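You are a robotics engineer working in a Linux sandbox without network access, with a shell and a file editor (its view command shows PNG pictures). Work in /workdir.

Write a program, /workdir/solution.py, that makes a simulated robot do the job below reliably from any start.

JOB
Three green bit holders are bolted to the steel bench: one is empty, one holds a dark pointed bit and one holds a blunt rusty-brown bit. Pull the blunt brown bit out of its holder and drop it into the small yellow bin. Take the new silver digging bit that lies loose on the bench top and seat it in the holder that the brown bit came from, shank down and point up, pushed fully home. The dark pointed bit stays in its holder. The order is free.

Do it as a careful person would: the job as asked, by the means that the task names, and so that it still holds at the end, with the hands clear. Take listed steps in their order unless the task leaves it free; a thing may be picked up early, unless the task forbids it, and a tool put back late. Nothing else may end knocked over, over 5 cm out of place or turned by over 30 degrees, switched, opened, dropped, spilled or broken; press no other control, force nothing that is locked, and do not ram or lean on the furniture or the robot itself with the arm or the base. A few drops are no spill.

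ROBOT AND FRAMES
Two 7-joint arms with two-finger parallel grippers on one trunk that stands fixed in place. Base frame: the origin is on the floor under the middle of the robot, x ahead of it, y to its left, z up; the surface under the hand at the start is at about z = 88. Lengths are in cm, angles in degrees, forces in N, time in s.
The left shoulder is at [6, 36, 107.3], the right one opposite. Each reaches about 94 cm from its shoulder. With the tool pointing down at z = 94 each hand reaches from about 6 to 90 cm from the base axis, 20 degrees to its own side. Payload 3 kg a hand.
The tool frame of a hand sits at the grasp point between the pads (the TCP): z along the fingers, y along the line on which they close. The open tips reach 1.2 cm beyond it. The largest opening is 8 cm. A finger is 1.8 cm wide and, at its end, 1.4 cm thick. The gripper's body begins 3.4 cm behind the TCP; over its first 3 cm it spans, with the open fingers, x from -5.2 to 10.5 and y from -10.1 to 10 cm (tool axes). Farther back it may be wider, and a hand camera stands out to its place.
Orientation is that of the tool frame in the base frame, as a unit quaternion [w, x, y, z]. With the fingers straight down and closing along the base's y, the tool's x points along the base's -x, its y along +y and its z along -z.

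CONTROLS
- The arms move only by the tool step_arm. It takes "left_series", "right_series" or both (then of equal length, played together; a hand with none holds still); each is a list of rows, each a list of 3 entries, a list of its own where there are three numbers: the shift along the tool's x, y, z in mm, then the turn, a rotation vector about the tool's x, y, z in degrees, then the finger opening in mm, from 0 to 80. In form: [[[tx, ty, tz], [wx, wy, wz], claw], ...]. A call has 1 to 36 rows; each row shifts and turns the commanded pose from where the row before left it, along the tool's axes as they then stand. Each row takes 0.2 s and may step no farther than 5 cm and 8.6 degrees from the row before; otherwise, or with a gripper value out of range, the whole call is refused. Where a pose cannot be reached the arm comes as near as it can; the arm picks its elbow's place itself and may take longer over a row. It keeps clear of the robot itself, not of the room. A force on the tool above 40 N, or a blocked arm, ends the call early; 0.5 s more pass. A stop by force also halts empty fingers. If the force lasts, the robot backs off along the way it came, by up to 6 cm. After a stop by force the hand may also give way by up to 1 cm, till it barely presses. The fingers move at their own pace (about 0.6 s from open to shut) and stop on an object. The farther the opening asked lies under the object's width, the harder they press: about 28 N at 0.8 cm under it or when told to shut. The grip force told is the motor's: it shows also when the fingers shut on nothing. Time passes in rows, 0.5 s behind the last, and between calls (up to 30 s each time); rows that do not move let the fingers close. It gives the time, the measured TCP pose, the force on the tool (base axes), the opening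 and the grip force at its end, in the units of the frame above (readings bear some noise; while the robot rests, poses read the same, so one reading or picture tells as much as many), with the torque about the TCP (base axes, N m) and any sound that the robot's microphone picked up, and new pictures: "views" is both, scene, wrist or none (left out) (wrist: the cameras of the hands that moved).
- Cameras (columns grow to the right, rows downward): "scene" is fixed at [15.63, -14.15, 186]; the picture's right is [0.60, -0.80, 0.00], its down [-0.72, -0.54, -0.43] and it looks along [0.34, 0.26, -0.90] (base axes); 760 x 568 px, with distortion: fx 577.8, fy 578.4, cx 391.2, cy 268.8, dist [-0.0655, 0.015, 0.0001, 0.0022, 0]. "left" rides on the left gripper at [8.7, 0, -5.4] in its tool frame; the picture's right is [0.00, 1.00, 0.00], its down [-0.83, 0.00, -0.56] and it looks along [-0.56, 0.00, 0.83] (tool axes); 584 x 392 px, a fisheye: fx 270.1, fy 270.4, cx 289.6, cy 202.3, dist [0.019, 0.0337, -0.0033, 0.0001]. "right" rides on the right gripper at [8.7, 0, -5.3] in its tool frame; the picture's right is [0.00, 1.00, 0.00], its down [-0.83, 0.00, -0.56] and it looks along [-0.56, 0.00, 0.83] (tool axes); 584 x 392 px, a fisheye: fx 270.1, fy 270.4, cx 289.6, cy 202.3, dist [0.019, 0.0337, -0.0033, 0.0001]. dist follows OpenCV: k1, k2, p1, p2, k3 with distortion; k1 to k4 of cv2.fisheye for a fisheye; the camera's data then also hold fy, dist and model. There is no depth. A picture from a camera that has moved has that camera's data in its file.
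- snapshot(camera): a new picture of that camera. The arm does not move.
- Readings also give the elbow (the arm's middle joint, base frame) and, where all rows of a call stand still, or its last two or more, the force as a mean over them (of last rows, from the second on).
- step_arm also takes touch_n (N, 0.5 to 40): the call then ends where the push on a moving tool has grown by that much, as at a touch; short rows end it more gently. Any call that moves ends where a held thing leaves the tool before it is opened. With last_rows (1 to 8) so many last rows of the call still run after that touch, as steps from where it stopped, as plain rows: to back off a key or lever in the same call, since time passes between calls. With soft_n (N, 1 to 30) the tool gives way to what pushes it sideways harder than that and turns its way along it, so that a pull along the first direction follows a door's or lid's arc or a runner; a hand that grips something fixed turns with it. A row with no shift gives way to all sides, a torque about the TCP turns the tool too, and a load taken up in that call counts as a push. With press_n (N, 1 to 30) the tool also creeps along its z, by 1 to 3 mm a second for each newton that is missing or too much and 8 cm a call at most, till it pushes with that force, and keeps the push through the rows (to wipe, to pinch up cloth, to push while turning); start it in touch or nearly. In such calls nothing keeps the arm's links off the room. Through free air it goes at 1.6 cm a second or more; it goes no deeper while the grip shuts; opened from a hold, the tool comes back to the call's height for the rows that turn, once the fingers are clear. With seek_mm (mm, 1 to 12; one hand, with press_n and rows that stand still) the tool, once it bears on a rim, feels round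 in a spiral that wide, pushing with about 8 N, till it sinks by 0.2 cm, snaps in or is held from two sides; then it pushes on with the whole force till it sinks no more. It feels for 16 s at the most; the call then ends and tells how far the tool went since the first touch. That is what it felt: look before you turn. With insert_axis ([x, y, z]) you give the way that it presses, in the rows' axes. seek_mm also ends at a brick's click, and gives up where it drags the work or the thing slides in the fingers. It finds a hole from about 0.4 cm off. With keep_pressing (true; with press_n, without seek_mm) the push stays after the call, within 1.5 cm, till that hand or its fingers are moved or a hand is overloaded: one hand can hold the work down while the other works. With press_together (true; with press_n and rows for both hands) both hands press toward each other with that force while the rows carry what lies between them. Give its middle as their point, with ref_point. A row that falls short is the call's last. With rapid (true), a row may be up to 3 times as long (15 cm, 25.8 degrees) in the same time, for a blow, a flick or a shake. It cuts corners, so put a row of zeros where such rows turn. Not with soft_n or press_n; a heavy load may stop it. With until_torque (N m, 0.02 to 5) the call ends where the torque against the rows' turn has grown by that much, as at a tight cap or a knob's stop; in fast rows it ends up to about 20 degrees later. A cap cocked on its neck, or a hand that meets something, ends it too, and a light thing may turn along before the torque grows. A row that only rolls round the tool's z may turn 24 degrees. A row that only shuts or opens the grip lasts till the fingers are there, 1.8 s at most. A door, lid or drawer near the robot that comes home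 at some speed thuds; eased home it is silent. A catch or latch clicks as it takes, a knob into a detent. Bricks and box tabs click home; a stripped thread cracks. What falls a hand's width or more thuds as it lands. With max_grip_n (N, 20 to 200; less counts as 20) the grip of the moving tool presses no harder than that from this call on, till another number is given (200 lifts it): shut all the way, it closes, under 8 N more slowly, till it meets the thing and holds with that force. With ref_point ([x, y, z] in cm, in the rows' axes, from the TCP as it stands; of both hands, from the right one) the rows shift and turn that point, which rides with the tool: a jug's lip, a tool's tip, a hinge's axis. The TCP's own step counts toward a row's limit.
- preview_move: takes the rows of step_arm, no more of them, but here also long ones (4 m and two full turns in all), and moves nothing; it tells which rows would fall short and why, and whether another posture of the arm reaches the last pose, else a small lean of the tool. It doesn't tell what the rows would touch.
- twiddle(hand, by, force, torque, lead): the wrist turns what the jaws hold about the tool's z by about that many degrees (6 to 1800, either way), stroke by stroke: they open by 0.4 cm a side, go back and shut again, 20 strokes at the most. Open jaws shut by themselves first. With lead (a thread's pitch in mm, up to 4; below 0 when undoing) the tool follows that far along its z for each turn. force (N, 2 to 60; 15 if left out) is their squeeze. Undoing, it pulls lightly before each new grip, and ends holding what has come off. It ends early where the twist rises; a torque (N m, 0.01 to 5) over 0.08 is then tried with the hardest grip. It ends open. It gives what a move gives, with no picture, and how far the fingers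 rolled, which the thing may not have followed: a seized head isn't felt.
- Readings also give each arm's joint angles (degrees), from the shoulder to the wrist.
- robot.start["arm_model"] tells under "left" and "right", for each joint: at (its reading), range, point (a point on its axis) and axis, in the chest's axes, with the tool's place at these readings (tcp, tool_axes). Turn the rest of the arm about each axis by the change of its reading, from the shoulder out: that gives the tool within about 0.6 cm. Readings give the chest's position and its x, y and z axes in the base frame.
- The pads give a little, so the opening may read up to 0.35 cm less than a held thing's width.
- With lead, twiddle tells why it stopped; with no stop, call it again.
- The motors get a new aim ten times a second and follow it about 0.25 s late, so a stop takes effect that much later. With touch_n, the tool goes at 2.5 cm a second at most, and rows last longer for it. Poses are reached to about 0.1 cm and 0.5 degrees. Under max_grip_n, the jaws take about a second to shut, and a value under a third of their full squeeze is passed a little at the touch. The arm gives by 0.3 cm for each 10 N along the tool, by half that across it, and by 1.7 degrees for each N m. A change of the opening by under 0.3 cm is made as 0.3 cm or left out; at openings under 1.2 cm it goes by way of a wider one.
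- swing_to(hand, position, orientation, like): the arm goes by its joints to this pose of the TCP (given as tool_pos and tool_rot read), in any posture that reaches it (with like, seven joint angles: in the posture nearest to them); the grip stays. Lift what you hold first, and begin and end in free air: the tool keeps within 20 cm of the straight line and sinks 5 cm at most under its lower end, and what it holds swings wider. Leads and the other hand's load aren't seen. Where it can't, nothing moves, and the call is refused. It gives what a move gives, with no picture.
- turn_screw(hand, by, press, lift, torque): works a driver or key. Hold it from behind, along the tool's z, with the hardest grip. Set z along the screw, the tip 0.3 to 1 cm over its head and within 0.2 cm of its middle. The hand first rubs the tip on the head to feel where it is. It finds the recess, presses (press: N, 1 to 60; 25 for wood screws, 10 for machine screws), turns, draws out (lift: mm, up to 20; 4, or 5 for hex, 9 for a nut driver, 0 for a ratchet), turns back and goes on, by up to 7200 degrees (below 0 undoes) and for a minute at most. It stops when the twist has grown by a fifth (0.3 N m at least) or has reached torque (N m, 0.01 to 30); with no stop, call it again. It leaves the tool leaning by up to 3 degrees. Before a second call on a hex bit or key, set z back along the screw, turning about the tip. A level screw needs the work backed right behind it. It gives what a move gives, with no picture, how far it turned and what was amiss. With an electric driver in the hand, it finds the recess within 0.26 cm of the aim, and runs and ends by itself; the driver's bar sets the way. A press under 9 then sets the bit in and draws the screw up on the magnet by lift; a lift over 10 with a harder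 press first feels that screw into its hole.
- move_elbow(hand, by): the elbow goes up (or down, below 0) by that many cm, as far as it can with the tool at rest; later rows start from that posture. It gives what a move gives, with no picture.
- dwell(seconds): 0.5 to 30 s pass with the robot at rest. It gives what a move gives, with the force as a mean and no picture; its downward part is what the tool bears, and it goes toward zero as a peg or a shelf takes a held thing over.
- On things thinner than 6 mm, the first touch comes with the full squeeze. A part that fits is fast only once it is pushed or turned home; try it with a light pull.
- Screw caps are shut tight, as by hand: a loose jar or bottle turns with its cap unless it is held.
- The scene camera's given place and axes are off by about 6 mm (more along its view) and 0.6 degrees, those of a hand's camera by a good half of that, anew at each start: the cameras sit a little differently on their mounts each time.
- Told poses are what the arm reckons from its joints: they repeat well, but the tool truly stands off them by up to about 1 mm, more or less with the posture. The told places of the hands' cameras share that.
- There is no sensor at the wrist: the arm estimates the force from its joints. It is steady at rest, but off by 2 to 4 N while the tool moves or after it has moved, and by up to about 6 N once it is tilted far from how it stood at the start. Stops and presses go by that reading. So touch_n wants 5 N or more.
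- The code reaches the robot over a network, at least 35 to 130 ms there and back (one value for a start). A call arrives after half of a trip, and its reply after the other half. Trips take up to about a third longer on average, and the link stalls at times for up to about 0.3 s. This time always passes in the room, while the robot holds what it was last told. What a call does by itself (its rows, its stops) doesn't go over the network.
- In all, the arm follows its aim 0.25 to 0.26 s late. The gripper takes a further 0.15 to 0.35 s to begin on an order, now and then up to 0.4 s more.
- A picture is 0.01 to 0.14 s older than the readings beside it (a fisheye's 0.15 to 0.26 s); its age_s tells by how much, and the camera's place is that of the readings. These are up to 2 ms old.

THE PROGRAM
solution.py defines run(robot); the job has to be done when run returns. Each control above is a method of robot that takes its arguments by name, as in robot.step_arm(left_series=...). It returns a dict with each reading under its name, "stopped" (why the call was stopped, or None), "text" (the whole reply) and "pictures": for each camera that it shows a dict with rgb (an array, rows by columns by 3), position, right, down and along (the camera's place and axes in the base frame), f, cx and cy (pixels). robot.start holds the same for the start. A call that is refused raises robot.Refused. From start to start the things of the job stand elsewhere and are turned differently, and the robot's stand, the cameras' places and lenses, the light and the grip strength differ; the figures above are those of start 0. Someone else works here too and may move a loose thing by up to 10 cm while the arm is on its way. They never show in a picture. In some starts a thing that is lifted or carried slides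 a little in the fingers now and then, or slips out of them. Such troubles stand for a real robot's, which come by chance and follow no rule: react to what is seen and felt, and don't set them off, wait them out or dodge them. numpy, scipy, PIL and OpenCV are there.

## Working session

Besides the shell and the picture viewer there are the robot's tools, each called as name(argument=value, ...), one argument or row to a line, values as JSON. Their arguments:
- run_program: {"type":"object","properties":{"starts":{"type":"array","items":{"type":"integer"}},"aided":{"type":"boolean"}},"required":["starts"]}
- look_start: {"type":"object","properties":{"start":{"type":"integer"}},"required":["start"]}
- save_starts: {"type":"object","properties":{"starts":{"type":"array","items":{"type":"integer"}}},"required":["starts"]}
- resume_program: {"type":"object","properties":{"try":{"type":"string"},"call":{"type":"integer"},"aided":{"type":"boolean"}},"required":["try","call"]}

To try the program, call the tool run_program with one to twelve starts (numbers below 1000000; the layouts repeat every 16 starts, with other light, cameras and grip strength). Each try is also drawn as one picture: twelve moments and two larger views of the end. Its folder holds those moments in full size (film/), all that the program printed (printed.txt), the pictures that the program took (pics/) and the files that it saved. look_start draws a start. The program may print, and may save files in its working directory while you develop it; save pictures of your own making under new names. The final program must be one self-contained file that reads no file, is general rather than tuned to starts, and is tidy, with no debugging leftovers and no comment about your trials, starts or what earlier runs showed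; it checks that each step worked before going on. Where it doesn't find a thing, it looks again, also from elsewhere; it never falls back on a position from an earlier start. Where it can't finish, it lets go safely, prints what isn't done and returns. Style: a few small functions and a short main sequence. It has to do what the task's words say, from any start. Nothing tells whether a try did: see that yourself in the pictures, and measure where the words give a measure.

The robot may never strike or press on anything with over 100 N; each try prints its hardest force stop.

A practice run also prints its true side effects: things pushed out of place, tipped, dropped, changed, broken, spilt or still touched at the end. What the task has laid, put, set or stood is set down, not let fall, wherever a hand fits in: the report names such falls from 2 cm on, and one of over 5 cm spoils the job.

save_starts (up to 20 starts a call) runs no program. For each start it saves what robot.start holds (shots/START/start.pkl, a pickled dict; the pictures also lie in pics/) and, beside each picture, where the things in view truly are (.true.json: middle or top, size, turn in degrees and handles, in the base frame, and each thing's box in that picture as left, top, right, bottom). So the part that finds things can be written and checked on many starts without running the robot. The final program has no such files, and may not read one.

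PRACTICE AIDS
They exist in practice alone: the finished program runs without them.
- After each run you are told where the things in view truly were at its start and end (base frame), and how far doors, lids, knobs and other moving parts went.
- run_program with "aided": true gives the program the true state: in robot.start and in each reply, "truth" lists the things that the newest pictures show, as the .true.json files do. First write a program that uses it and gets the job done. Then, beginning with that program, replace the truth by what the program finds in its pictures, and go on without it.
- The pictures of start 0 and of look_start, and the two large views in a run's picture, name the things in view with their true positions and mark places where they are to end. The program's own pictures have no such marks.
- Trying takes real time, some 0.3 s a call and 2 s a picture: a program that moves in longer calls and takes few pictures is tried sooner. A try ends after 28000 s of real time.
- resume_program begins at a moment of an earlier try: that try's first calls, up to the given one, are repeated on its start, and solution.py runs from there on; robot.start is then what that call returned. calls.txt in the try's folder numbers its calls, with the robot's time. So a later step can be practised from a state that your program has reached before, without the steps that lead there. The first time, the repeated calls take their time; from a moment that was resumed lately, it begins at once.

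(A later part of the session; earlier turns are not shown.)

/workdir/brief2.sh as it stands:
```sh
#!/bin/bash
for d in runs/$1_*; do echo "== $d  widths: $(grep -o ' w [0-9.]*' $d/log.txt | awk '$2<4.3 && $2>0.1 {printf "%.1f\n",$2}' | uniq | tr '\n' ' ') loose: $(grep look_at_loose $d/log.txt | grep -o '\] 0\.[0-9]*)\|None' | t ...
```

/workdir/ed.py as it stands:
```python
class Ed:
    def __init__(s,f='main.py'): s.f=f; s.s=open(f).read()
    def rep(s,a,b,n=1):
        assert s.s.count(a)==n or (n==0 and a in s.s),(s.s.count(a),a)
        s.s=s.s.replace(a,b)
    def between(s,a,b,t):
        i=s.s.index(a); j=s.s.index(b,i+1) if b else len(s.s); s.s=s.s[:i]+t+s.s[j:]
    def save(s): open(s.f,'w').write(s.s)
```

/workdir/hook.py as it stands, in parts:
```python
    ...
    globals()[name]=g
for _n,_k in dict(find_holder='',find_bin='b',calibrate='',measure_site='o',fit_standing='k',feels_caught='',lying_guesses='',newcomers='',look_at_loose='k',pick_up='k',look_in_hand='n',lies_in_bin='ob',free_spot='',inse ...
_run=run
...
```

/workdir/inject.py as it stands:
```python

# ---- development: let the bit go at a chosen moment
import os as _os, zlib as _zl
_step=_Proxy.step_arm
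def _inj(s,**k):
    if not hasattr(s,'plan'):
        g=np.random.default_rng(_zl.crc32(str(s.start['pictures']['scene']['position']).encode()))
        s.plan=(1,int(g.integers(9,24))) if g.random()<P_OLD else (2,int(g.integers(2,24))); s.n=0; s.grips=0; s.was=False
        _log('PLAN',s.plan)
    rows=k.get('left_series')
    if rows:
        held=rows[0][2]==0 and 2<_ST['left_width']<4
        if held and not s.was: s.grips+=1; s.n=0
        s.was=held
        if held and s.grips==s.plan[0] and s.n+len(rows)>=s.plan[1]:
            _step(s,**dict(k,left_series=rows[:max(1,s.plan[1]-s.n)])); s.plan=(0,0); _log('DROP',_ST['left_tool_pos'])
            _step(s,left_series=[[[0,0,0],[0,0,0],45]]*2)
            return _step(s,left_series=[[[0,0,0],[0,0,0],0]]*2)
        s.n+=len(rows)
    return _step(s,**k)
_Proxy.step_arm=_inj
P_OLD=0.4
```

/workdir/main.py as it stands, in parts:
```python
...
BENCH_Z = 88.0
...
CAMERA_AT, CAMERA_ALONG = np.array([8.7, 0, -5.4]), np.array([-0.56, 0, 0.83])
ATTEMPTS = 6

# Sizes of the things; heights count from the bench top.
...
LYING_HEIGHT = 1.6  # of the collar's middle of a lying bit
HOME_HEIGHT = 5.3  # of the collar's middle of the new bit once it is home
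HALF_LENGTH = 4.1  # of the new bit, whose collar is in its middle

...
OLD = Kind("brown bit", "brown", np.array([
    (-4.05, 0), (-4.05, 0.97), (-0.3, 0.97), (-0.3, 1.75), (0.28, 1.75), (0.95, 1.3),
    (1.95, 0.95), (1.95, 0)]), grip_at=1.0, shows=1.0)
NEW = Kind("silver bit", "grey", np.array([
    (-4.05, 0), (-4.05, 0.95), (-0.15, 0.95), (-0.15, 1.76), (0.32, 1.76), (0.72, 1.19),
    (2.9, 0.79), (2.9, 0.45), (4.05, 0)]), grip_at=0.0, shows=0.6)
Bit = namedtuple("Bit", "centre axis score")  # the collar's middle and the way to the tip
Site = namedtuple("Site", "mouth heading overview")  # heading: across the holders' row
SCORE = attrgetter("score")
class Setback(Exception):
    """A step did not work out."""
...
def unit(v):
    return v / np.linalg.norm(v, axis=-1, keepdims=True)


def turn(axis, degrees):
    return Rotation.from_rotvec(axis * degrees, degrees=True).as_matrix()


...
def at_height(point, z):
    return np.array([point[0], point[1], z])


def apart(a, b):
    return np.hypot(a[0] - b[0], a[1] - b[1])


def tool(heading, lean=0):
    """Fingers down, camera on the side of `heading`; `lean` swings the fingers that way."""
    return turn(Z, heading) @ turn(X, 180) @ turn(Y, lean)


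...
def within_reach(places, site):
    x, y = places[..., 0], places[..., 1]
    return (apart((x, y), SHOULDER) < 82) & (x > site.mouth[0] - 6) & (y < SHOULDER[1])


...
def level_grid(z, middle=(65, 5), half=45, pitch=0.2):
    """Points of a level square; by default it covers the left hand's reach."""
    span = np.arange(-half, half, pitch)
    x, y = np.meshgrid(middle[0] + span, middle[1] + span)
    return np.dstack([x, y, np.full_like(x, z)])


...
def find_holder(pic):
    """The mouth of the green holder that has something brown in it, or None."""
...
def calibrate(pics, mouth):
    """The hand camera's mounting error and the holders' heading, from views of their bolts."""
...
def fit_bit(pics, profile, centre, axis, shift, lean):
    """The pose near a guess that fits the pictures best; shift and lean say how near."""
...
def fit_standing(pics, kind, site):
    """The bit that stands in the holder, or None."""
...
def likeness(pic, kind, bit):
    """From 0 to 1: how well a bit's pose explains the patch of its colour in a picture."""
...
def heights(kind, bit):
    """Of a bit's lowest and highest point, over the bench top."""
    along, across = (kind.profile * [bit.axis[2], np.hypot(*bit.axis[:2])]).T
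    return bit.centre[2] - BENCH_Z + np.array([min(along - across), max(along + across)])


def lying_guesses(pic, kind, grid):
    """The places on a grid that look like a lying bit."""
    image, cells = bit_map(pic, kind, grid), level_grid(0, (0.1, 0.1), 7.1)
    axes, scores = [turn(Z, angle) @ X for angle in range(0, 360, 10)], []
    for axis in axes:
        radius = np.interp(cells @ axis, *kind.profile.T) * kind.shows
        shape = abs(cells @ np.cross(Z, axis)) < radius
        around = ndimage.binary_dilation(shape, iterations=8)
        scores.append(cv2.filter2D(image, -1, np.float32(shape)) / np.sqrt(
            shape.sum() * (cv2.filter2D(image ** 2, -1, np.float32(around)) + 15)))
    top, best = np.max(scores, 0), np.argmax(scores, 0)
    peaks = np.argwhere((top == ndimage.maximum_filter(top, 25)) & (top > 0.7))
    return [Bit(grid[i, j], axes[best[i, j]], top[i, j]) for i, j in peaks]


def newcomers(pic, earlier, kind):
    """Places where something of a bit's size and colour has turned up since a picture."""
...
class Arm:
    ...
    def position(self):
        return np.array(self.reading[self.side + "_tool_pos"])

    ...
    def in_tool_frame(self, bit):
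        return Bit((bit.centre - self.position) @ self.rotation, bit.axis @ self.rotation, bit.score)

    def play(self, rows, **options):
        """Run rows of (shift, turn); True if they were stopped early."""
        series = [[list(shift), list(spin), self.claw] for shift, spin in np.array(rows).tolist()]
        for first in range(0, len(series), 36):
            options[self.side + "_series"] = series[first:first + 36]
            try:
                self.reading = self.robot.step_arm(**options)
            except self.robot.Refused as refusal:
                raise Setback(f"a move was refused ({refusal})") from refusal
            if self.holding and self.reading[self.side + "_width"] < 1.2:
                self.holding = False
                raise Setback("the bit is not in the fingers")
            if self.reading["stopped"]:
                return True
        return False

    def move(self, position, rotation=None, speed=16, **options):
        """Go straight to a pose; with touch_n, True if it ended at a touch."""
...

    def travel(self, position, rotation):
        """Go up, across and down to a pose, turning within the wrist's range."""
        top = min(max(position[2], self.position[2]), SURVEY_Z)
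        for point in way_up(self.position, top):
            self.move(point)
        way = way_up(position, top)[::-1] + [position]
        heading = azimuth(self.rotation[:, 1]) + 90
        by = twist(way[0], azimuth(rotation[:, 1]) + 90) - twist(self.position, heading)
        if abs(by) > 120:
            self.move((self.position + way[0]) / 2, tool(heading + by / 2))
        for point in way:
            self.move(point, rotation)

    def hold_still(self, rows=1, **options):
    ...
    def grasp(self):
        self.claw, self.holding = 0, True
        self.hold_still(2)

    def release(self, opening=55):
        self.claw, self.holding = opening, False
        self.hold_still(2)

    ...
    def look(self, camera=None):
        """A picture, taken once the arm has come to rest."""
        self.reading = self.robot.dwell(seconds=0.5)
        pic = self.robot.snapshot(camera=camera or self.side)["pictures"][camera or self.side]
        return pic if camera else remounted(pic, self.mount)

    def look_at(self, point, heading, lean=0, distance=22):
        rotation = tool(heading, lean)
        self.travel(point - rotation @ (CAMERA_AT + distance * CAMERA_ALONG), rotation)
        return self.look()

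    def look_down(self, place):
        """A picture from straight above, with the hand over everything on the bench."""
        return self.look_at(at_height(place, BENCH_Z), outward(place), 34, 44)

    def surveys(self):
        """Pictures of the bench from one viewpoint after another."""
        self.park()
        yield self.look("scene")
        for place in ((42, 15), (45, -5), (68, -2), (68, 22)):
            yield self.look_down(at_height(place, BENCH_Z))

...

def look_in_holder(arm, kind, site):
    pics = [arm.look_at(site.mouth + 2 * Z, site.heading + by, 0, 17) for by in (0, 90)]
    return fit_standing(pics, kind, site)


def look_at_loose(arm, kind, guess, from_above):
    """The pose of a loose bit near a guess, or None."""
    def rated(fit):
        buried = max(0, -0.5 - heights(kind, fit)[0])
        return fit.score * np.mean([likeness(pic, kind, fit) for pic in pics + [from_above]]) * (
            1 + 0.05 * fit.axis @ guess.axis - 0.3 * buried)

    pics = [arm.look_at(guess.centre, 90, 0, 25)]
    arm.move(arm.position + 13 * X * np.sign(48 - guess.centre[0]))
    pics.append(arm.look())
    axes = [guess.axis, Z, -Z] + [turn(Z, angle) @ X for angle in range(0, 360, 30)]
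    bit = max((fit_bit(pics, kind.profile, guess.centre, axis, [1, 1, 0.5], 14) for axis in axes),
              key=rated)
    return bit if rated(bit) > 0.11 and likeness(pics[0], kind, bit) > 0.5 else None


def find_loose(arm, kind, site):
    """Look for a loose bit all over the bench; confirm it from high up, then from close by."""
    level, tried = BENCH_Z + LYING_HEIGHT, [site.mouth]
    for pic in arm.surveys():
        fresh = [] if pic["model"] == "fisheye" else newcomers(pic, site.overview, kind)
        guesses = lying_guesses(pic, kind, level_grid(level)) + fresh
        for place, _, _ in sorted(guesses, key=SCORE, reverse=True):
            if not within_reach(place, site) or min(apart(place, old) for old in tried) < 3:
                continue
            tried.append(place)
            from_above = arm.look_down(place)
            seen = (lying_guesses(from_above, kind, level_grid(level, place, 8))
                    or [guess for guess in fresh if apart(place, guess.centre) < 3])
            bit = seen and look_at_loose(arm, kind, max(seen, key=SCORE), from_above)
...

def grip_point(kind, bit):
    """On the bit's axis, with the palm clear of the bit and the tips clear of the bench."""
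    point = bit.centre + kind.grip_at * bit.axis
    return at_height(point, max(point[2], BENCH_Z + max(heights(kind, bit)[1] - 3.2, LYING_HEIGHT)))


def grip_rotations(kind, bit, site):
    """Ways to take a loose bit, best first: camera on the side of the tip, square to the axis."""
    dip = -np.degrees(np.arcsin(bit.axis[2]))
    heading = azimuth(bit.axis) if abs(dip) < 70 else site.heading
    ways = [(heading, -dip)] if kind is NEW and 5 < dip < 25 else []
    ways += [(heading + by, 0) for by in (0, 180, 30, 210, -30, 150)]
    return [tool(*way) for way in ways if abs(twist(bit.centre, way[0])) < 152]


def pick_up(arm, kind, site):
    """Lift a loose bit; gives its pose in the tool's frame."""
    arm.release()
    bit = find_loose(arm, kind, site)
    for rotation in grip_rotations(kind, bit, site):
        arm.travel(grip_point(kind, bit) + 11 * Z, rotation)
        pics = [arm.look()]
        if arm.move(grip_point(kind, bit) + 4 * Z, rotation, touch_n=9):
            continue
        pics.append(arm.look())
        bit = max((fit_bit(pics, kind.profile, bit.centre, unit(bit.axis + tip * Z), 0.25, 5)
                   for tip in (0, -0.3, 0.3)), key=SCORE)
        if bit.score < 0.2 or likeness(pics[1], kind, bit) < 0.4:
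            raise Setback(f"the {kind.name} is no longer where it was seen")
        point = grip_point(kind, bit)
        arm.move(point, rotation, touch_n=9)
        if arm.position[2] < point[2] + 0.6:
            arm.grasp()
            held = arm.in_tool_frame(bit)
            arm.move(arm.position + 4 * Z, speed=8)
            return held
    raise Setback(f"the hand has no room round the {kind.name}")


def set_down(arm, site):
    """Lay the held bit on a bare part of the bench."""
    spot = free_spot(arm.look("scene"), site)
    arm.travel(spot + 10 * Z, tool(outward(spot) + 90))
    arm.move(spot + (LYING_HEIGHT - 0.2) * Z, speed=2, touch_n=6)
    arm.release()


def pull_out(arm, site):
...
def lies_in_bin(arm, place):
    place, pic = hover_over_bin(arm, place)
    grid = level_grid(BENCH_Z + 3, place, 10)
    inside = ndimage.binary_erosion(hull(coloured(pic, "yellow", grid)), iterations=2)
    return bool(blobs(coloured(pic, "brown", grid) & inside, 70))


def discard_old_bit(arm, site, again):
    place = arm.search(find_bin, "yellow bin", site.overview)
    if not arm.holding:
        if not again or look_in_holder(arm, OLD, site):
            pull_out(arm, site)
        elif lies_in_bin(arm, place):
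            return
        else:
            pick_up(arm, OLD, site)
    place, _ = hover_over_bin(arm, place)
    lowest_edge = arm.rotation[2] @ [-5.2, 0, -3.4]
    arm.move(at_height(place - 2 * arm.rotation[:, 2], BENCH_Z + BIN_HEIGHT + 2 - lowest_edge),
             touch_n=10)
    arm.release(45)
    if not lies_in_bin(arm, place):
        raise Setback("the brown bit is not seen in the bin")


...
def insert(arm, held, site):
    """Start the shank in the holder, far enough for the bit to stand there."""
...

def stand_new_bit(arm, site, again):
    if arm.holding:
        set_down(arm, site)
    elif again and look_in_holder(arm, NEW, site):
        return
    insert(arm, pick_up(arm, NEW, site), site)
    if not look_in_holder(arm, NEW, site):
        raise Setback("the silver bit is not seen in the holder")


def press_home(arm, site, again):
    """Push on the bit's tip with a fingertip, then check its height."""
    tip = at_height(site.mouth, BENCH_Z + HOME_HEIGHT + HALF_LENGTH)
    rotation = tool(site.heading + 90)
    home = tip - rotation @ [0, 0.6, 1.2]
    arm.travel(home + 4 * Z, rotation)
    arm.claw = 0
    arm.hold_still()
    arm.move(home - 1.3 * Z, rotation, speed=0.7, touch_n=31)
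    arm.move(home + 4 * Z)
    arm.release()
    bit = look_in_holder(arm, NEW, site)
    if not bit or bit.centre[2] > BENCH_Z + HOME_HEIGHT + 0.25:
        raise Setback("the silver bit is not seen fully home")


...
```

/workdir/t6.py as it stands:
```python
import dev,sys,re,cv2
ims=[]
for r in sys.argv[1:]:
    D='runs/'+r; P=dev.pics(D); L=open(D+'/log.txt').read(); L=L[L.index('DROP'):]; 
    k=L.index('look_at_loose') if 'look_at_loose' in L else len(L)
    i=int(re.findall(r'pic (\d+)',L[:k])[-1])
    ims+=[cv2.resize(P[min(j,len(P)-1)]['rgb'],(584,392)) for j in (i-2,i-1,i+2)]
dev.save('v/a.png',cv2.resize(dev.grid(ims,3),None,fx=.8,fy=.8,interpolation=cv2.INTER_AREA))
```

View /workdir/v/a.png

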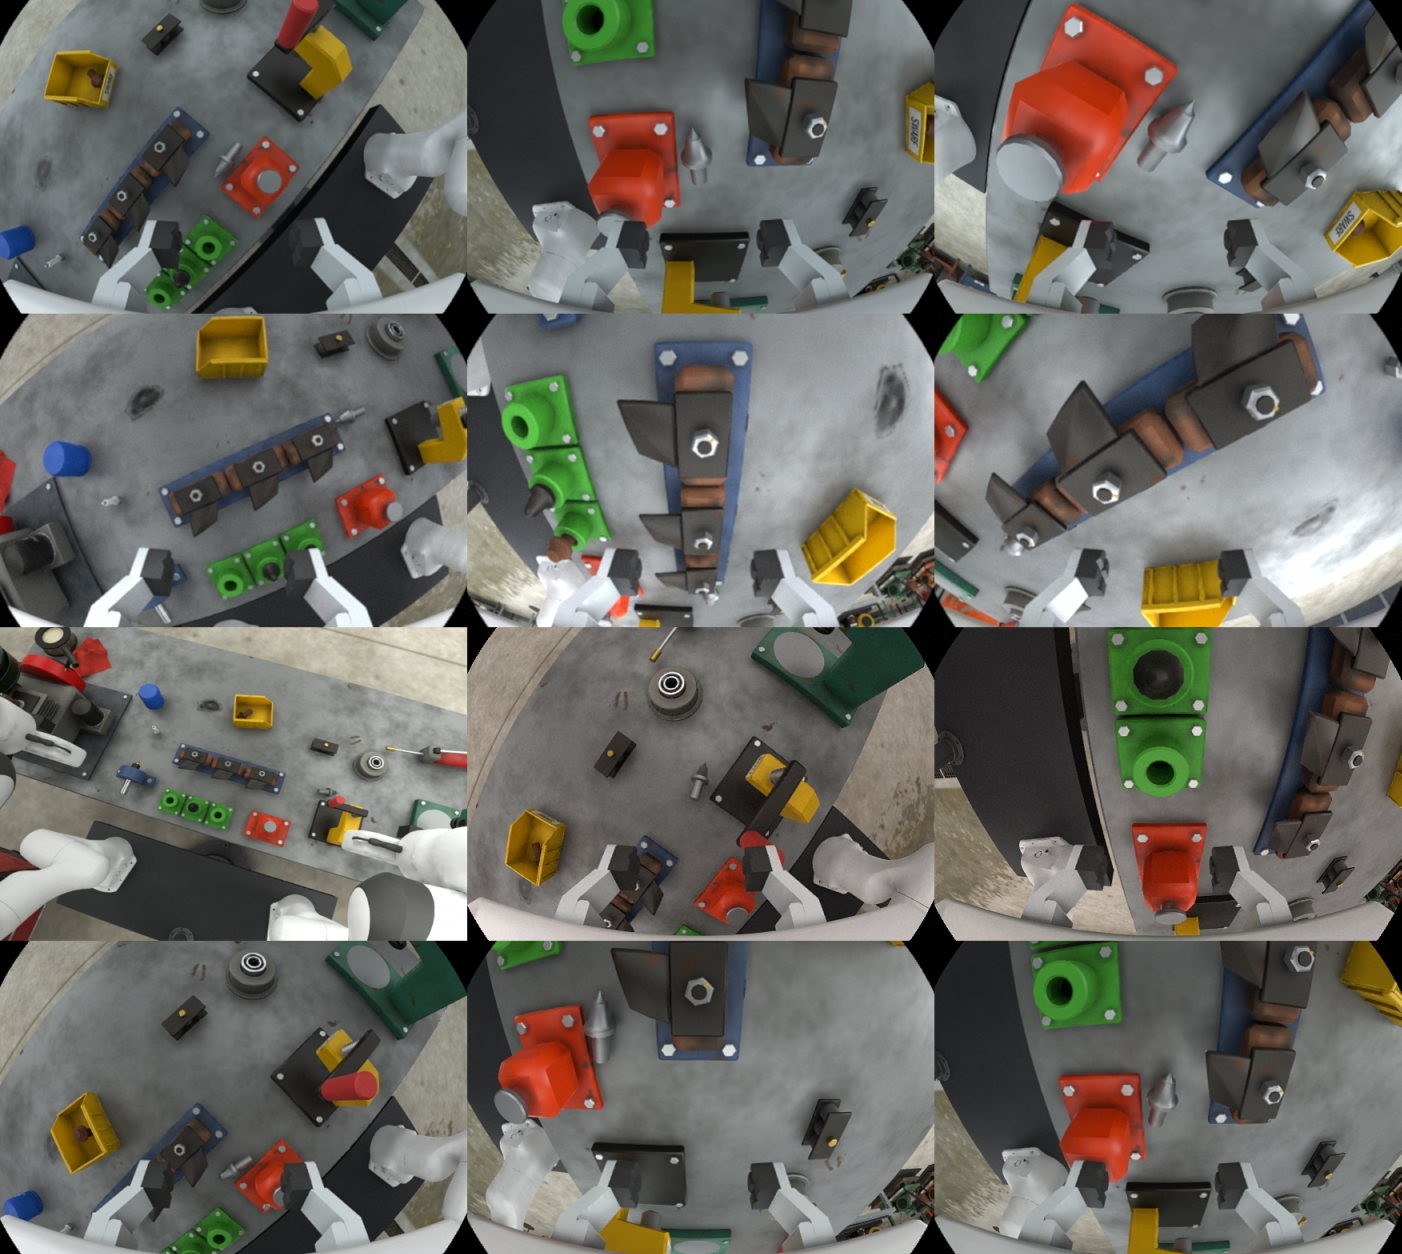

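```bash
cd /workdir && cp main.py main_v3.py && cat > e2.py <<'E'
from ed import Ed
e=Ed()
e.rep('''def lying_guesses(''','''def fit_loose(pics, kind, guess):
    """The bit that lies or stands any way round near a guess, or None; closest views first."""
    def rated(fit):
        buried = max(0, -0.5 - heights(kind, fit)[0])
        return fit._replace(score=fit.score * np.mean([likeness(pic, kind, fit) for pic in pics])
                            * (1 + 0.05 * fit.axis @ guess.axis - 0.3 * buried))

    axes = [guess.axis, Z, -Z] + [turn(Z, angle) @ X for angle in range(0, 360, 30)]
    bit = max((rated(fit_bit(pics[:2], kind.profile, guess.centre, axis, [1, 1, 0.5], 14))
               for axis in axes), key=SCORE)
    return bit if bit.score > 0.11 and likeness(pics[0], kind, bit) > 0.5 else None


def lying_guesses(''')
e.between('def look_in_holder(','def grip_point(','''def look_in_holder(arm, kind, site):
    """The bit that stands in the holder or is perched on it, or None."""
    guess = Bit(site.mouth + 2 * Z, Z, 0)
    pics = [arm.look_at(guess.centre, site.heading + by, 0, 17) for by in (0, 90)]
    return fit_standing(pics, kind, site) or fit_loose(pics, kind, guess)


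def look_at_loose(arm, kind, guess, from_above):
    pics = [arm.look_at(guess.centre, 90, 0, 25, touch_n=WARY_N)]
    arm.move(arm.position + 13 * X * np.sign(48 - guess.centre[0]), touch_n=WARY_N)
    return fit_loose(pics + [arm.look(), from_above], kind, guess)


def find_loose(arm, kind, site):
    """Look for a loose bit all over the bench; confirm it from high up, then from close by."""
    level, tried = BENCH_Z + LYING_HEIGHT, [site.mouth]
    for pic in arm.surveys():
        fresh = [] if pic["model"] == "fisheye" else newcomers(pic, site.overview, kind)
        lying = [guess for guess in lying_guesses(pic, kind, level_grid(level))
                 if kind is NEW or likeness(site.overview, OLD, guess) < 0.3]  # not other rust
        for place, _, _ in sorted(lying + fresh, key=SCORE, reverse=True):
            if not within_reach(place, site) or min(apart(place, old) for old in tried) < 3:
                continue
            tried.append(place)
            from_above = arm.look_down(place)
            seen = (lying_guesses(from_above, kind, level_grid(level, place, 8))
                    or [guess for guess in fresh if apart(place, guess.centre) < 3])
            bit = seen and look_at_loose(arm, kind, max(seen, key=SCORE), from_above)
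            if bit:
                return bit
    raise Setback(f"the {kind.name} was not found")


''')
e.rep('''    ways += [(heading + by, 0) for by in (0, 180, 30, 210, -30, 150)]
''','''    ways += [(heading + skew + flip, 0) for skew in (0, 30, -30, 55, -55) for flip in (0, 180)]
''')
e.between('def pick_up(','def set_down(','''def pick_up(arm, kind, bit, site):
    """Lift a loose bit; gives its pose in the tool's frame."""
    for rotation in grip_rotations(kind, bit, site):
        arm.travel(grip_point(kind, bit) + 11 * Z, rotation, touch_n=WARY_N)
        arm.release(min(80, 55 + 35 * (bit.axis @ rotation[:, 1]) ** 2))
        pics = [arm.look()]
        if arm.move(grip_point(kind, bit) + 4 * Z, rotation, touch_n=9):
            continue
        pics.append(arm.look())
        bit = max((fit_bit(pics, kind.profile, bit.centre, unit(bit.axis + tip * Z), 0.25, 5)
                   for tip in (0, -0.3, 0.3)), key=SCORE)
        if bit.score < 0.2 or likeness(pics[1], kind, bit) < 0.3:
            raise Setback(f"the {kind.name} is no longer where it was seen")
        point = grip_point(kind, bit)
        arm.move(point, rotation, touch_n=9)
        if arm.position[2] < point[2] + 0.9:
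            arm.grasp()
            held = arm.in_tool_frame(bit)
            arm.move(arm.position + 4.5 * Z, speed=5)
            return held
    raise Setback(f"the hand has no room round the {kind.name}")


''')
e.rep('''    if not arm.holding:
        if not again or look_in_holder(arm, OLD, site):
            pull_out(arm, site)
        elif lies_in_bin(arm, place):
            return
        else:
            pick_up(arm, OLD, site)
''','''    if not again:
        pull_out(arm, site)
    elif not arm.holding:
        bit = look_in_holder(arm, OLD, site)
        if not bit and lies_in_bin(arm, place):
            return
        pick_up(arm, OLD, bit or find_loose(arm, OLD, site), site)
''')
e.between('def stand_new_bit(','def press_home(','''def stands_in(bit, site, height):
    """Whether a bit is upright in the holder, with its collar under that height."""
    return (bit and apart(bit.centre, site.mouth) < 0.5 and bit.axis[2] > 0.99
            and bit.centre[2] < BENCH_Z + height)


def stand_new_bit(arm, site, again):
    if arm.holding:
        set_down(arm, site)
    bit = again and look_in_holder(arm, NEW, site)
    if not stands_in(bit, site, STARTED_HEIGHT):
        insert(arm, pick_up(arm, NEW, bit or find_loose(arm, NEW, site), site), site)
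        if not stands_in(look_in_holder(arm, NEW, site), site, STARTED_HEIGHT):
            raise Setback("the silver bit is not seen standing in the holder")


''')
e.rep('''    bit = look_in_holder(arm, NEW, site)
    if not bit or bit.centre[2] > BENCH_Z + HOME_HEIGHT + 0.25:
''','''    if not stands_in(look_in_holder(arm, NEW, site), site, HOME_HEIGHT + 0.25):
''')
e.rep('''HOME_HEIGHT = 5.3  # of the collar's middle of the new bit once it is home
''','''STARTED_HEIGHT, HOME_HEIGHT = 7.8, 5.3  # of the collar's middle of the new bit in the holder
''')
e.rep('''ATTEMPTS = 6
''','''WARY_N = 12  # the touch that ends a move among things of unknown height
ATTEMPTS = 6
''')
e.rep('''    def travel(self, position, rotation):''','''    def travel(self, position, rotation, **options):''')
e.rep('''            self.move((self.position + way[0]) / 2, tool(heading + by / 2))
        for point in way:
            self.move(point, rotation)
''','''            self.move((self.position + way[0]) / 2, tool(heading + by / 2), **options)
        for point in way:
            if self.move(point, rotation, **options):
                break
''')
e.rep('''    def look_at(self, point, heading, lean=0, distance=22):
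        rotation = tool(heading, lean)
        self.travel(point - rotation @ (CAMERA_AT + distance * CAMERA_ALONG), rotation)
''','''    def look_at(self, point, heading, lean, distance, **options):
        rotation = tool(heading, lean)
        self.travel(point - rotation @ (CAMERA_AT + distance * CAMERA_ALONG), rotation, **options)
''')
e.rep('''                self.holding = False
                raise Setback("the bit is not in the fingers")''','''                self.claw, self.holding = 55, False
                raise Setback("the bit is not in the fingers")''')
e.rep('''        self.claw, self.holding = opening, False
''','''        self.claw, self.holding = float(opening), False
''')
e.save()
h=Ed('hook.py'); h.rep("look_at_loose='k'","fit_loose='k'"); h.save()
E
python e2.py && sed -i 's/look_at_loose/fit_loose/g' t6.py brief2.sh && cat main.py hook.py inject.py > solution.py; python -c "import main"
```

```text
(no output)
```

run_program(
  starts=[21,24,26,27],
  aided=true,
)

```text
start 21: the program ran to its end; ended at 683 s after 334 calls; force stops 0; side effects: riveter crank was changed; picture: runs/013_start21/film.png
truly, at the start (base frame, cm): first bit holder middle [33.0, 12.0, 90.4], turned 90.0 degrees; blunt digging bit middle [33.0, 12.0, 92.4], turned 90.0 degrees; swarf bin middle [79.0, 4.7, 91.7], turned -57.0 degrees; new digging bit middle [54.0, -8.9, 89.6], turned -180.0 degrees; rivet press crank middle [45.0, -21.9, 110.3], turned to 0.0 degrees (shut 0.0, open 1130.0); third tooth nut middle [52.0, 27.0, 94.0], turned to 45.0 degrees (shut -1080.0, open 60.0); rivet press ram middle [45.0, -27.0, 98.0], slid to 0.0 (shut 0.0, open 2.6); second tooth nut middle [52.0, 15.0, 94.0], turned to 45.0 degrees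 (shut -1080.0, open 60.0); part-worn digging bit middle [33.0, 20.5, 93.0], turned 90.0 degrees; new spark plug middle [58.0, 45.0, 90.8], turned 90.0 degrees; joining pin middle [71.0, -15.0, 90.9], slid to 0.0 (shut 0.0, open 1.0); hub bearing middle [69.0, -33.0, 93.3], slid to 0.0 (shut 0.0, open 1.5); joining link middle [71.0, -15.0, 89.8], turned 90.0 degrees; first tooth nut middle [52.0, 3.0, 94.0], turned to 45.0 degrees (shut -1080.0, open 60.0); idler hub middle [69.0, -33.0, 90.2], turned 90.0 degrees; arbor press lever middle [44.4, -53.2, 134.4], turned to -0.0 degrees (shut 0.0, open 110.0)
truly, at the end (base frame, cm): first bit holder middle [33.0, 12.0, 90.4], turned 90.0 degrees; blunt digging bit middle [76.8, 2.2, 89.9], turned -90.0 degrees; swarf bin middle [78.7, 5.1, 91.7], turned -58.0 degrees; new digging bit middle [66.6, 18.6, 89.8], turned 123.0 degrees; arbor press lever middle [44.4, -53.2, 134.4], turned to -0.0 degrees (shut 0.0, open 110.0); rivet press crank middle [46.5, -22.1, 110.3], turned to 17.2 degrees (shut 0.0, open 1130.0); arbor press ram middle [52.0, -59.0, 114.2], slid to -0.0 (shut 0.0, open 7.0); rivet press ram middle [45.0, -27.0, 98.0], slid to 0.04 (shut 0.0, open 2.6)
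truly, parts that move: rivet press crank turns from 0 (shut) to 1130 (open) degrees: 0 at the start, 0 to 17.2 on the way, 17.2 at the end; third tooth nut turns from -1080 (shut) to 60 (open) degrees: 45 at the start, 45 to 45 on the way, 45 at the end; rivet press ram slides from 0 (shut) to 26 (open) mm: 0 at the start, 0 to 0.4 on the way, 0.4 at the end; second tooth nut turns from -1080 (shut) to 60 (open) degrees: 45 at the start, 45 to 45 on the way, 45 at the end; joining pin slides from 0 (shut) to 10 (open) mm: 0 at the start, 0 to 0 on the way, 0 at the end; hub bearing slides from 0 (shut) to 15 (open) mm: 0 at the start, 0 to 0 on the way, 0 at the end; first tooth nut turns from -1080 (shut) to 60 (open) degrees: 45 at the start, 45 to 45 on the way, 45 at the end; arbor press lever turns from 0 (shut) to 110 (open) degrees: -0 at the start, -0 to -0 on the way, -0 at the end
Trying again: the bit is not in the fingers.
Trying again: the silver bit needs another grip.
Trying again: the silver bit was not found.
Trying again: the silver bit was not found.
Trying again: the silver bit was not found.
Stopped: the silver bit was not found. Not done: standing the silver bit in the holder, pushing the silver bit home.

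start 24: the program ran to its end; ended at 194 s after 107 calls; force stops 0; side effects: none; picture: runs/013_start24/film.png
truly, at the start (base frame, cm): first bit holder middle [33.0, 7.0, 90.4], turned 90.0 degrees; blunt digging bit middle [33.0, 7.0, 92.4], turned 90.0 degrees; swarf bin middle [76.9, 4.3, 91.7], turned 157.0 degrees; new digging bit middle [54.0, -13.9, 89.6], turned -180.0 degrees; rivet press crank middle [45.0, -26.9, 110.3], turned to 0.0 degrees (shut 0.0, open 1130.0); third tooth nut middle [52.0, 22.0, 94.0], turned to 45.0 degrees (shut -1080.0, open 60.0); second tooth nut middle [52.0, 10.0, 94.0], turned to 45.0 degrees (shut -1080.0, open 60.0); rivet press ram middle [45.0, -32.0, 98.0], slid to 0.0 (shut 0.0, open 2.6); joining pin middle [71.0, -20.0, 90.9], slid to 0.0 (shut 0.0, open 1.0); new spark plug middle [58.0, 40.0, 90.8], turned 90.0 degrees; joining link middle [71.0, -20.0, 89.8], turned 90.0 degrees; part-worn digging bit middle [33.0, 15.5, 93.0], turned 90.0 degrees; first tooth nut middle [52.0, -2.0, 94.0], turned to 45.0 degrees (shut -1080.0, open 60.0); hub bearing middle [69.0, -38.0, 93.3], slid to 0.0 (shut 0.0, open 1.5); idler hub middle [69.0, -38.0, 90.2], turned 90.0 degrees; headed boom pin middle [34.0, -10.0, 95.7], slid to 0.0 (shut 0.0, open 1.2)
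truly, at the end (base frame, cm): first bit holder middle [33.0, 7.0, 90.4], turned 90.0 degrees; blunt digging bit middle [75.6, 4.8, 90.0], turned 60.0 degrees; swarf bin middle [76.6, 4.5, 91.7], turned 157.0 degrees; new digging bit middle [33.2, 6.9, 93.4], turned 88.0 degrees; arbor press lever middle [44.4, -58.2, 134.4], turned to -0.0 degrees (shut 0.0, open 110.0); rivet press crank middle [45.0, -26.9, 110.3], turned to 0.0 degrees (shut 0.0, open 1130.0); rivet press ram middle [45.0, -32.0, 98.0], slid to 0.0 (shut 0.0, open 2.6); arbor press ram middle [52.0, -64.0, 114.2], slid to -0.0 (shut 0.0, open 7.0)
truly, parts that move: rivet press crank turns from 0 (shut) to 1130 (open) degrees: 0 at the start, 0 to 0 on the way, 0 at the end; third tooth nut turns from -1080 (shut) to 60 (open) degrees: 45 at the start, 45 to 45 on the way, 45 at the end; second tooth nut turns from -1080 (shut) to 60 (open) degrees: 45 at the start, 45 to 45 on the way, 45 at the end; rivet press ram slides from 0 (shut) to 26 (open) mm: 0 at the start, 0 to 0 on the way, 0 at the end; joining pin slides from 0 (shut) to 10 (open) mm: 0 at the start, 0 to 0 on the way, 0 at the end; first tooth nut turns from -1080 (shut) to 60 (open) degrees: 45 at the start, 45 to 45 on the way, 45 at the end; hub bearing slides from 0 (shut) to 15 (open) mm: 0 at the start, 0 to 0 on the way, 0 at the end; headed boom pin slides from 0 (shut) to 12 (open) mm: 0 at the start, 0 to 0 on the way, 0 at the end
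Done.

start 26: the program ran to its end; ended at 1362 s after 632 calls; force stops 0; side effects: none; picture: runs/013_start26/film.png
truly, at the start (base frame, cm): first bit holder middle [33.0, 2.0, 90.4], turned 90.0 degrees; blunt digging bit middle [33.0, 2.0, 92.4], turned 90.0 degrees; swarf bin middle [76.5, 3.7, 91.7], turned 15.0 degrees; new digging bit middle [54.0, -18.9, 89.6], turned -180.0 degrees; rivet press crank middle [45.0, -31.9, 110.3], turned to 0.0 degrees (shut 0.0, open 1130.0); third tooth nut middle [52.0, 17.0, 94.0], turned to 45.0 degrees (shut -1080.0, open 60.0); hub bearing middle [69.0, -43.0, 93.3], slid to 0.0 (shut 0.0, open 1.5); joining pin middle [71.0, -25.0, 90.9], slid to 0.0 (shut 0.0, open 1.0); new spark plug middle [58.0, 35.0, 90.8], turned 90.0 degrees; joining link middle [71.0, -25.0, 89.8], turned 90.0 degrees; idler hub middle [69.0, -43.0, 90.2], turned 90.0 degrees; new oil filter middle [71.0, 42.0, 92.4], turned 90.0 degrees; first tooth nut middle [52.0, -7.0, 94.0], turned to 45.0 degrees (shut -1080.0, open 60.0); second tooth nut middle [52.0, 5.0, 94.0], turned to 45.0 degrees (shut -1080.0, open 60.0); headed boom pin middle [34.0, -15.0, 95.7], slid to 0.0 (shut 0.0, open 1.2); used oil filter middle [55.0, 57.5, 98.9], turned 90.0 degrees
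truly, at the end (base frame, cm): first bit holder middle [33.0, 2.0, 90.4], turned 90.0 degrees; blunt digging bit middle [75.3, 6.6, 89.9], turned 77.0 degrees; swarf bin middle [76.3, 3.6, 91.7], turned 15.0 degrees; new digging bit middle [69.4, -34.9, 89.7], turned 141.0 degrees; rivet press crank middle [45.0, -31.9, 110.3], turned to 0.0 degrees (shut 0.0, open 1130.0); arbor press lever middle [44.4, -63.2, 134.4], turned to -0.0 degrees (shut 0.0, open 110.0); sooty spark plug middle [46.0, 68.0, 117.3], turned 90.0 degrees; headed boom pin middle [34.0, -15.0, 95.7], slid to 0.0 (shut 0.0, open 1.2)
truly, parts that move: rivet press crank turns from 0 (shut) to 1130 (open) degrees: 0 at the start, 0 to 0 on the way, 0 at the end; third tooth nut turns from -1080 (shut) to 60 (open) degrees: 45 at the start, 45 to 45 on the way, 45 at the end; hub bearing slides from 0 (shut) to 15 (open) mm: 0 at the start, 0 to 0 on the way, 0 at the end; joining pin slides from 0 (shut) to 10 (open) mm: 0 at the start, 0 to 0 on the way, 0 at the end; first tooth nut turns from -1080 (shut) to 60 (open) degrees: 45 at the start, 45 to 45 on the way, 45 at the end; second tooth nut turns from -1080 (shut) to 60 (open) degrees: 45 at the start, 45 to 45 on the way, 45 at the end; headed boom pin slides from 0 (shut) to 12 (open) mm: 0 at the start, 0 to 0 on the way, 0 at the end; arbor press lever turns from 0 (shut) to 110 (open) degrees: -0 at the start, -0 to -0 on the way, -0 at the end
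Trying again: the bit is not in the fingers.
Trying again: the silver bit was not found.
Trying again: the silver bit was not found.
Trying again: the silver bit was not found.
Trying again: the silver bit is no longer where it was seen.
Stopped: the silver bit is no longer where it was seen. Not done: standing the silver bit in the holder, pushing the silver bit home.

start 27: the program ran to its end; ended at 375 s after 199 calls; force stops 0; side effects: none; picture: runs/013_start27/film.png
truly, at the start (base frame, cm): first bit holder middle [33.0, 12.0, 90.4], turned 90.0 degrees; blunt digging bit middle [33.0, 12.0, 92.4], turned 90.0 degrees; swarf bin middle [69.6, 18.0, 91.7], turned 76.0 degrees; new digging bit middle [54.0, -8.9, 89.6], turned -180.0 degrees; rivet press crank middle [45.0, -21.9, 110.3], turned to 0.0 degrees (shut 0.0, open 1130.0); first tooth nut middle [52.0, 3.0, 94.0], turned to 45.0 degrees (shut -1080.0, open 60.0); joining pin middle [71.0, -15.0, 90.9], slid to 0.0 (shut 0.0, open 1.0); rivet press ram middle [45.0, -27.0, 98.0], slid to 0.0 (shut 0.0, open 2.6); joining link middle [71.0, -15.0, 89.8], turned 90.0 degrees; headed boom pin middle [34.0, -5.0, 95.7], slid to 0.0 (shut 0.0, open 1.2); second tooth nut middle [52.0, 15.0, 94.0], turned to 45.0 degrees (shut -1080.0, open 60.0); third tooth nut middle [52.0, 27.0, 94.0], turned to 45.0 degrees (shut -1080.0, open 60.0); hub bearing middle [69.0, -33.0, 93.3], slid to 0.0 (shut 0.0, open 1.5); idler hub middle [69.0, -33.0, 90.2], turned 90.0 degrees; new spark plug middle [58.0, 45.0, 90.8], turned 90.0 degrees; used oil filter middle [55.0, 67.5, 98.9], turned 90.0 degrees
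truly, at the end (base frame, cm): first bit holder middle [33.0, 12.0, 90.4], turned 90.0 degrees; blunt digging bit middle [69.3, 18.1, 91.6], turned 74.0 degrees; swarf bin middle [69.6, 18.0, 91.7], turned 76.0 degrees; new digging bit middle [52.4, -17.1, 89.7], turned -177.0 degrees; arbor press lever middle [44.4, -53.2, 134.4], turned to -0.0 degrees (shut 0.0, open 110.0); rivet press crank middle [45.0, -21.9, 110.3], turned to 0.0 degrees (shut 0.0, open 1130.0); arbor press ram middle [52.0, -59.0, 114.2], slid to -0.0 (shut 0.0, open 7.0); rivet press ram middle [45.0, -27.0, 98.0], slid to 0.0 (shut 0.0, open 2.6)
truly, parts that move: rivet press crank turns from 0 (shut) to 1130 (open) degrees: 0 at the start, 0 to 0 on the way, 0 at the end; first tooth nut turns from -1080 (shut) to 60 (open) degrees: 45 at the start, 45 to 45 on the way, 45 at the end; joining pin slides from 0 (shut) to 10 (open) mm: 0 at the start, 0 to 0 on the way, 0 at the end; rivet press ram slides from 0 (shut) to 26 (open) mm: 0 at the start, 0 to 0 on the way, 0 at the end; headed boom pin slides from 0 (shut) to 12 (open) mm: 0 at the start, 0 to 0 on the way, 0 at the end; second tooth nut turns from -1080 (shut) to 60 (open) degrees: 45 at the start, 45 to 45 on the way, 45 at the end; third tooth nut turns from -1080 (shut) to 60 (open) degrees: 45 at the start, 45 to 45 on the way, 45 at the end; hub bearing slides from 0 (shut) to 15 (open) mm: 0 at the start, 0 to 0 on the way, 0 at the end
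Trying again: the bit is not in the fingers.
Trying again: the silver bit was not found.
Trying again: the silver bit was not found.
Trying again: the silver bit was not found.
Trying again: the silver bit was not found.
Stopped: the silver bit was not found. Not done: standing the silver bit in the holder, pushing the silver bit home.
```

```bash
cd /workdir && grep "PLAN\|DROP" runs/013_start24/log.txt; for r in 013_start24 012_start22; do sed -n '/ pick_up Bit/,$p' runs/$r/log.txt | grep -v "^[0-9.]*   pic" | grep -v "step l [0-9]* {} " | sed 's/ q \[[^]]*\]/ /' | cut -c1-150; done; grep -h "press_home None" runs/*/log.txt | grep "(" | cut -d' ' -f4- | tr '\n' ' '; grep -h "touch_n': 31" runs/01*/log.txt | sed 's/.*31} //; s/ w .*\] s/ s/' | cut -c1-62
```

```text
0.0 PLAN (1, 9)
40.8 DROP [32.95, 7.0, 98.34]
126.1 pick_up Bit([ 0.   -0.03 -0.01] [ 1.   -0.01  0.  ] 0.42) ([54.0, -13.9, 94.1], 180.0, 89)
133.0 look_in_hand Bit([ 0.05 -0.01  0.05] [ 1.   -0.01 -0.  ] 0.44) true in tool [-0.18  0.01  0.27] (90.0, 1)
139.2 look_in_hand Bit([-0.01 -0.01  0.04] [ 1.   -0.02  0.  ] 0.47) true in tool [-0.16 -0.02  0.3 ] (90.0, 1)
146.3   step l 9 {'touch_n': 8} [32.97, 7.0, 94.89] F [-2.0, 1.3, 2.6] w 3.47  
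147.4 look_in_hand Bit([ 0.01 -0.02  0.03] [ 1.   -0.01  0.  ] 0.50) true in tool [-0.2   0.    0.23] (90.0, 1)
152.9   step l 7 {'touch_n': 6} [32.91, 6.7, 94.83] F [-2.1, 2.5, 2.7] w 3.47  stopped in row 6 (left hand): the force on the tool changed by as much 
153.7 feels_caught True
155.0 insert None ([33.2, 7.0, 93.6], 88.0, 4)
164.7 fit_standing Bit([33.18  6.99 93.37] [ 0.03 -0.02  1.  ] 0.47) ([33.2, 7.0, 93.6], 88.0, 4)
176.3   step l 36 {'touch_n': 31} [32.4, 6.87, 98.7] F [-2.7, 0.4, 4.2] w 0.0  stopped in row 36 (left hand): the force on the tool changed by as much
188.1 fit_standing Bit([33.21  6.97 93.21] [ 0.05 -0.03  1.  ] 0.48) ([33.2, 6.9, 93.4], 88.0, 4)
188.1 press_home None ([33.2, 6.9, 93.4], 88.0, 4)
104.4 pick_up Bit([-0.01 -0.04  0.1 ] [ 1.   -0.02  0.  ] 0.43) ([59.0, -13.9, 93.5], 180.0, 89)
109.3 DROP [37.98, 6.95, 104.99]
112.1 insert SETBACK the bit is not in the fingers
120.2 fit_standing Bit([38.33  7.03 94.59] [ 0.04 -0.    1.  ] 0.50) ([38.3, 7.0, 94.7], 90.0, 4)
130.9   step l 36 {'touch_n': 31} [37.42, 6.84, 98.68] F [-5.2, 4.2, 25.8] w 0.0  
132.0   step l 3 {'touch_n': 31} [37.43, 6.83, 98.67] F [-7.7, 3.1, 34.7] w 0.0  
143.5 fit_standing Bit([38.27  7.   93.22] [ 0.03 -0.02  1.  ] 0.48) ([38.2, 7.0, 93.4], 90.0, 4)
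143.5 press_home None ([38.2, 7.0, 93.4], 90.0, 4)
([33.0, 7.0, 93.3], 89.0, 0) ([38.0, 7.0, 93.3], 94.0, 0) ([38.2, 7.1, 93.3], 90.0, 0) ([43.0, 7.0, 93.3], 90.0, 0) ([33.0, 12.0, 93.3], 100.0, 1) ([33.1, 2.0, 93.3], 93.0, 1) ([38.1, 7.0, 93.3], 90.0, 2) ([38.0, 7.0, 93.3], 90.0, 0) ([33.0, 7.0, 93.3], 90.0, 1) ([33.0, 7.0, 93.3], 91.0, 1) ([38.2, 7.0, 93.4], 90.0, 4) ([38.0, 7.0, 93.3], 90.0, 1) ([33.0, 7.0, 93.3], 105.0, 1) ([33.2, 6.9, 93.4], 88.0, 4) [32.61, 6.89, 98.65] F [1.3, 4.3, 23.7] w 0.0 q [75, -22, -28,
[32.62, 6.89, 98.65] F [-0.9, 6.4, 31.1] w 0.0 q [75, -22, -28
[32.51, 11.94, 98.6] F [-1.0, 3.2, 23.7] w 0.0 q [71, -31, -30
[32.53, 11.95, 98.6] F [-3.1, 6.1, 33.7] w 0.0 q [71, -31, -30
[37.36, 6.88, 98.65] F [-2.7, 2.7, 26.9] w 0.0 q [66, -15, -23
[37.36, 6.88, 98.65] F [-4.1, 3.7, 31.4] w 0.0 q [66, -15, -23
[37.54, 6.95, 98.62] F [-0.3, 3.5, 25.4] w 0.0 q [65, -15, -23
[37.54, 6.95, 98.62] F [-0.7, 5.4, 30.4] w 0.0 q [65, -15, -23
[32.53, 6.86, 98.62] F [0.1, 3.7, 25.1] w 0.0 q [73, -22, -26,
[32.55, 6.81, 98.62] F [-1.0, 4.0, 31.8] w 0.0 q [73, -22, -26
[32.37, 6.98, 98.65] F [-6.1, 4.1, 26.5] w 0.0 q [75, -23, -28
[32.41, 6.93, 98.65] F [-7.3, 5.8, 33.1] w 0.0 q [75, -23, -28
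[32.46, 1.89, 98.62] F [-1.7, 5.9, 25.3] w 0.0 q [66, -14, -14
[32.47, 1.88, 98.62] F [-2.6, 7.2, 30.0] w 0.0 q [66, -14, -14
[32.48, 11.96, 98.66] F [-0.9, -0.8, 3.5] stopped in row 36 (l
[37.5, 6.76, 98.69] F [-2.9, 2.3, 26.9] w 0.0 q [74, -16, -31,
[37.53, 6.65, 98.69] F [-2.0, 3.7, 34.0] w 0.0 q [74, -16, -31
[42.56, 6.93, 98.64] F [-0.1, 2.6, 23.4] w 0.0 q [41, -7, -2, 
[42.66, 6.91, 98.61] F [-1.1, 2.3, 31.1] w 0.0 q [41, -7, -2, 
[32.61, 11.94, 98.69] F [-2.5, 5.5, 29.5] w 0.0 q [78, -33, -3
[32.62, 11.94, 98.68] F [-2.0, 6.7, 36.5] w 0.0 q [78, -33, -3
[37.46, 6.84, 98.62] F [-1.8, 5.6, 26.5] w 0.0 q [64, -15, -21
[37.47, 6.83, 98.62] F [-2.0, 6.1, 32.9] w 0.0 q [64, -15, -21
[32.55, 6.92, 98.63] F [-2.6, 6.7, 26.8] w 0.0 q [73, -22, -26
[32.56, 6.92, 98.63] F [-1.9, 7.2, 31.1] w 0.0 q [73, -22, -26
[32.46, 6.97, 98.59] F [-1.9, 6.5, 25.7] w 0.0 q [77, -23, -30
[32.53, 6.95, 98.59] F [-1.1, 8.6, 34.7] w 0.0 q [77, -23, -30
[37.42, 6.84, 98.68] F [-5.2, 4.2, 25.8] w 0.0 q [71, -16, -28
[37.43, 6.83, 98.67] F [-7.7, 3.1, 34.7] w 0.0 q [71, -16, -28
[37.5, 6.92, 98.64] F [-1.4, 3.2, 24.4] w 0.0 q [52, -14, -9, 
[37.57, 6.92, 98.64] F [-2.3, 5.0, 31.1] w 0.0 q [52, -14, -9,
[32.46, 6.91, 98.65] F [-3.5, 3.8, 26.9] w 0.0 q [77, -23, -30
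[32.46, 6.83, 98.66] F [-5.0, 6.2, 34.2] w 0.0 q [77, -23, -30
[32.4, 6.87, 98.7] F [-2.7, 0.4, 4.2] stopped in row 36 (left 
```

```bash
cd /workdir && cat > e3.py <<'E'
from ed import Ed
e=Ed()
e.between('def press_home(','    if not stands_in(look_in_holder(arm, NEW, site), site, HOME','''def press_home(arm, site, again):
    """Push on the collar with both fingertips, also crosswise to level it; check its height."""
    on_collar = at_height(site.mouth, BENCH_Z + HOME_HEIGHT + 1.7)
    for by in (90, 0):
        arm.travel(on_collar + 3.2 * Z, tool(site.heading + by))
        arm.release(27)
        arm.move(on_collar - 1.5 * Z, speed=0.7, touch_n=31)
        arm.move(on_collar + 2 * Z, speed=4)
        arm.release()
''')
e.save()
E
python e3.py; cat > res.py <<'E'

def _run(robot):
    arm=Arm(robot,'left'); arm.claw=55; arm.mount=np.array(MOUNT); site=Site(np.array(MOUTH),0,None)
    press_home(arm,site,False)
E
python - <<'E'
import dev
from main import *
P=dev.pics('runs/013_start24'); W=[p for p in P if p['cam']=='left']
m,h=calibrate(W[:5],find_holder(P[0]))
open('res.py','a').write(f'MOUNT={m.tolist()}\nMOUTH=[33.0,7.0,92.7]\n')
E
cat main.py hook.py res.py > solution.py; grep measure_site runs/013_start24/log.txt; sed -n 88,98p runs/013_start24/calls.txt | cut -c1-100
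```

```text
28.4 measure_site Site([32.97  7.05 92.7 ] -0.0) ([33.0, 7.0, 92.4], 90.0, 0)
88 160.4 s dwell
89 160.5 s snapshot
90 163.6 s step_arm
91 164.7 s dwell
92 164.7 s snapshot
93 166.2 s step_arm
94 166.9 s step_arm
95 168.3 s step_arm
96 176.3 s step_arm
97 177.3 s step_arm
98 178.8 s step_arm
```

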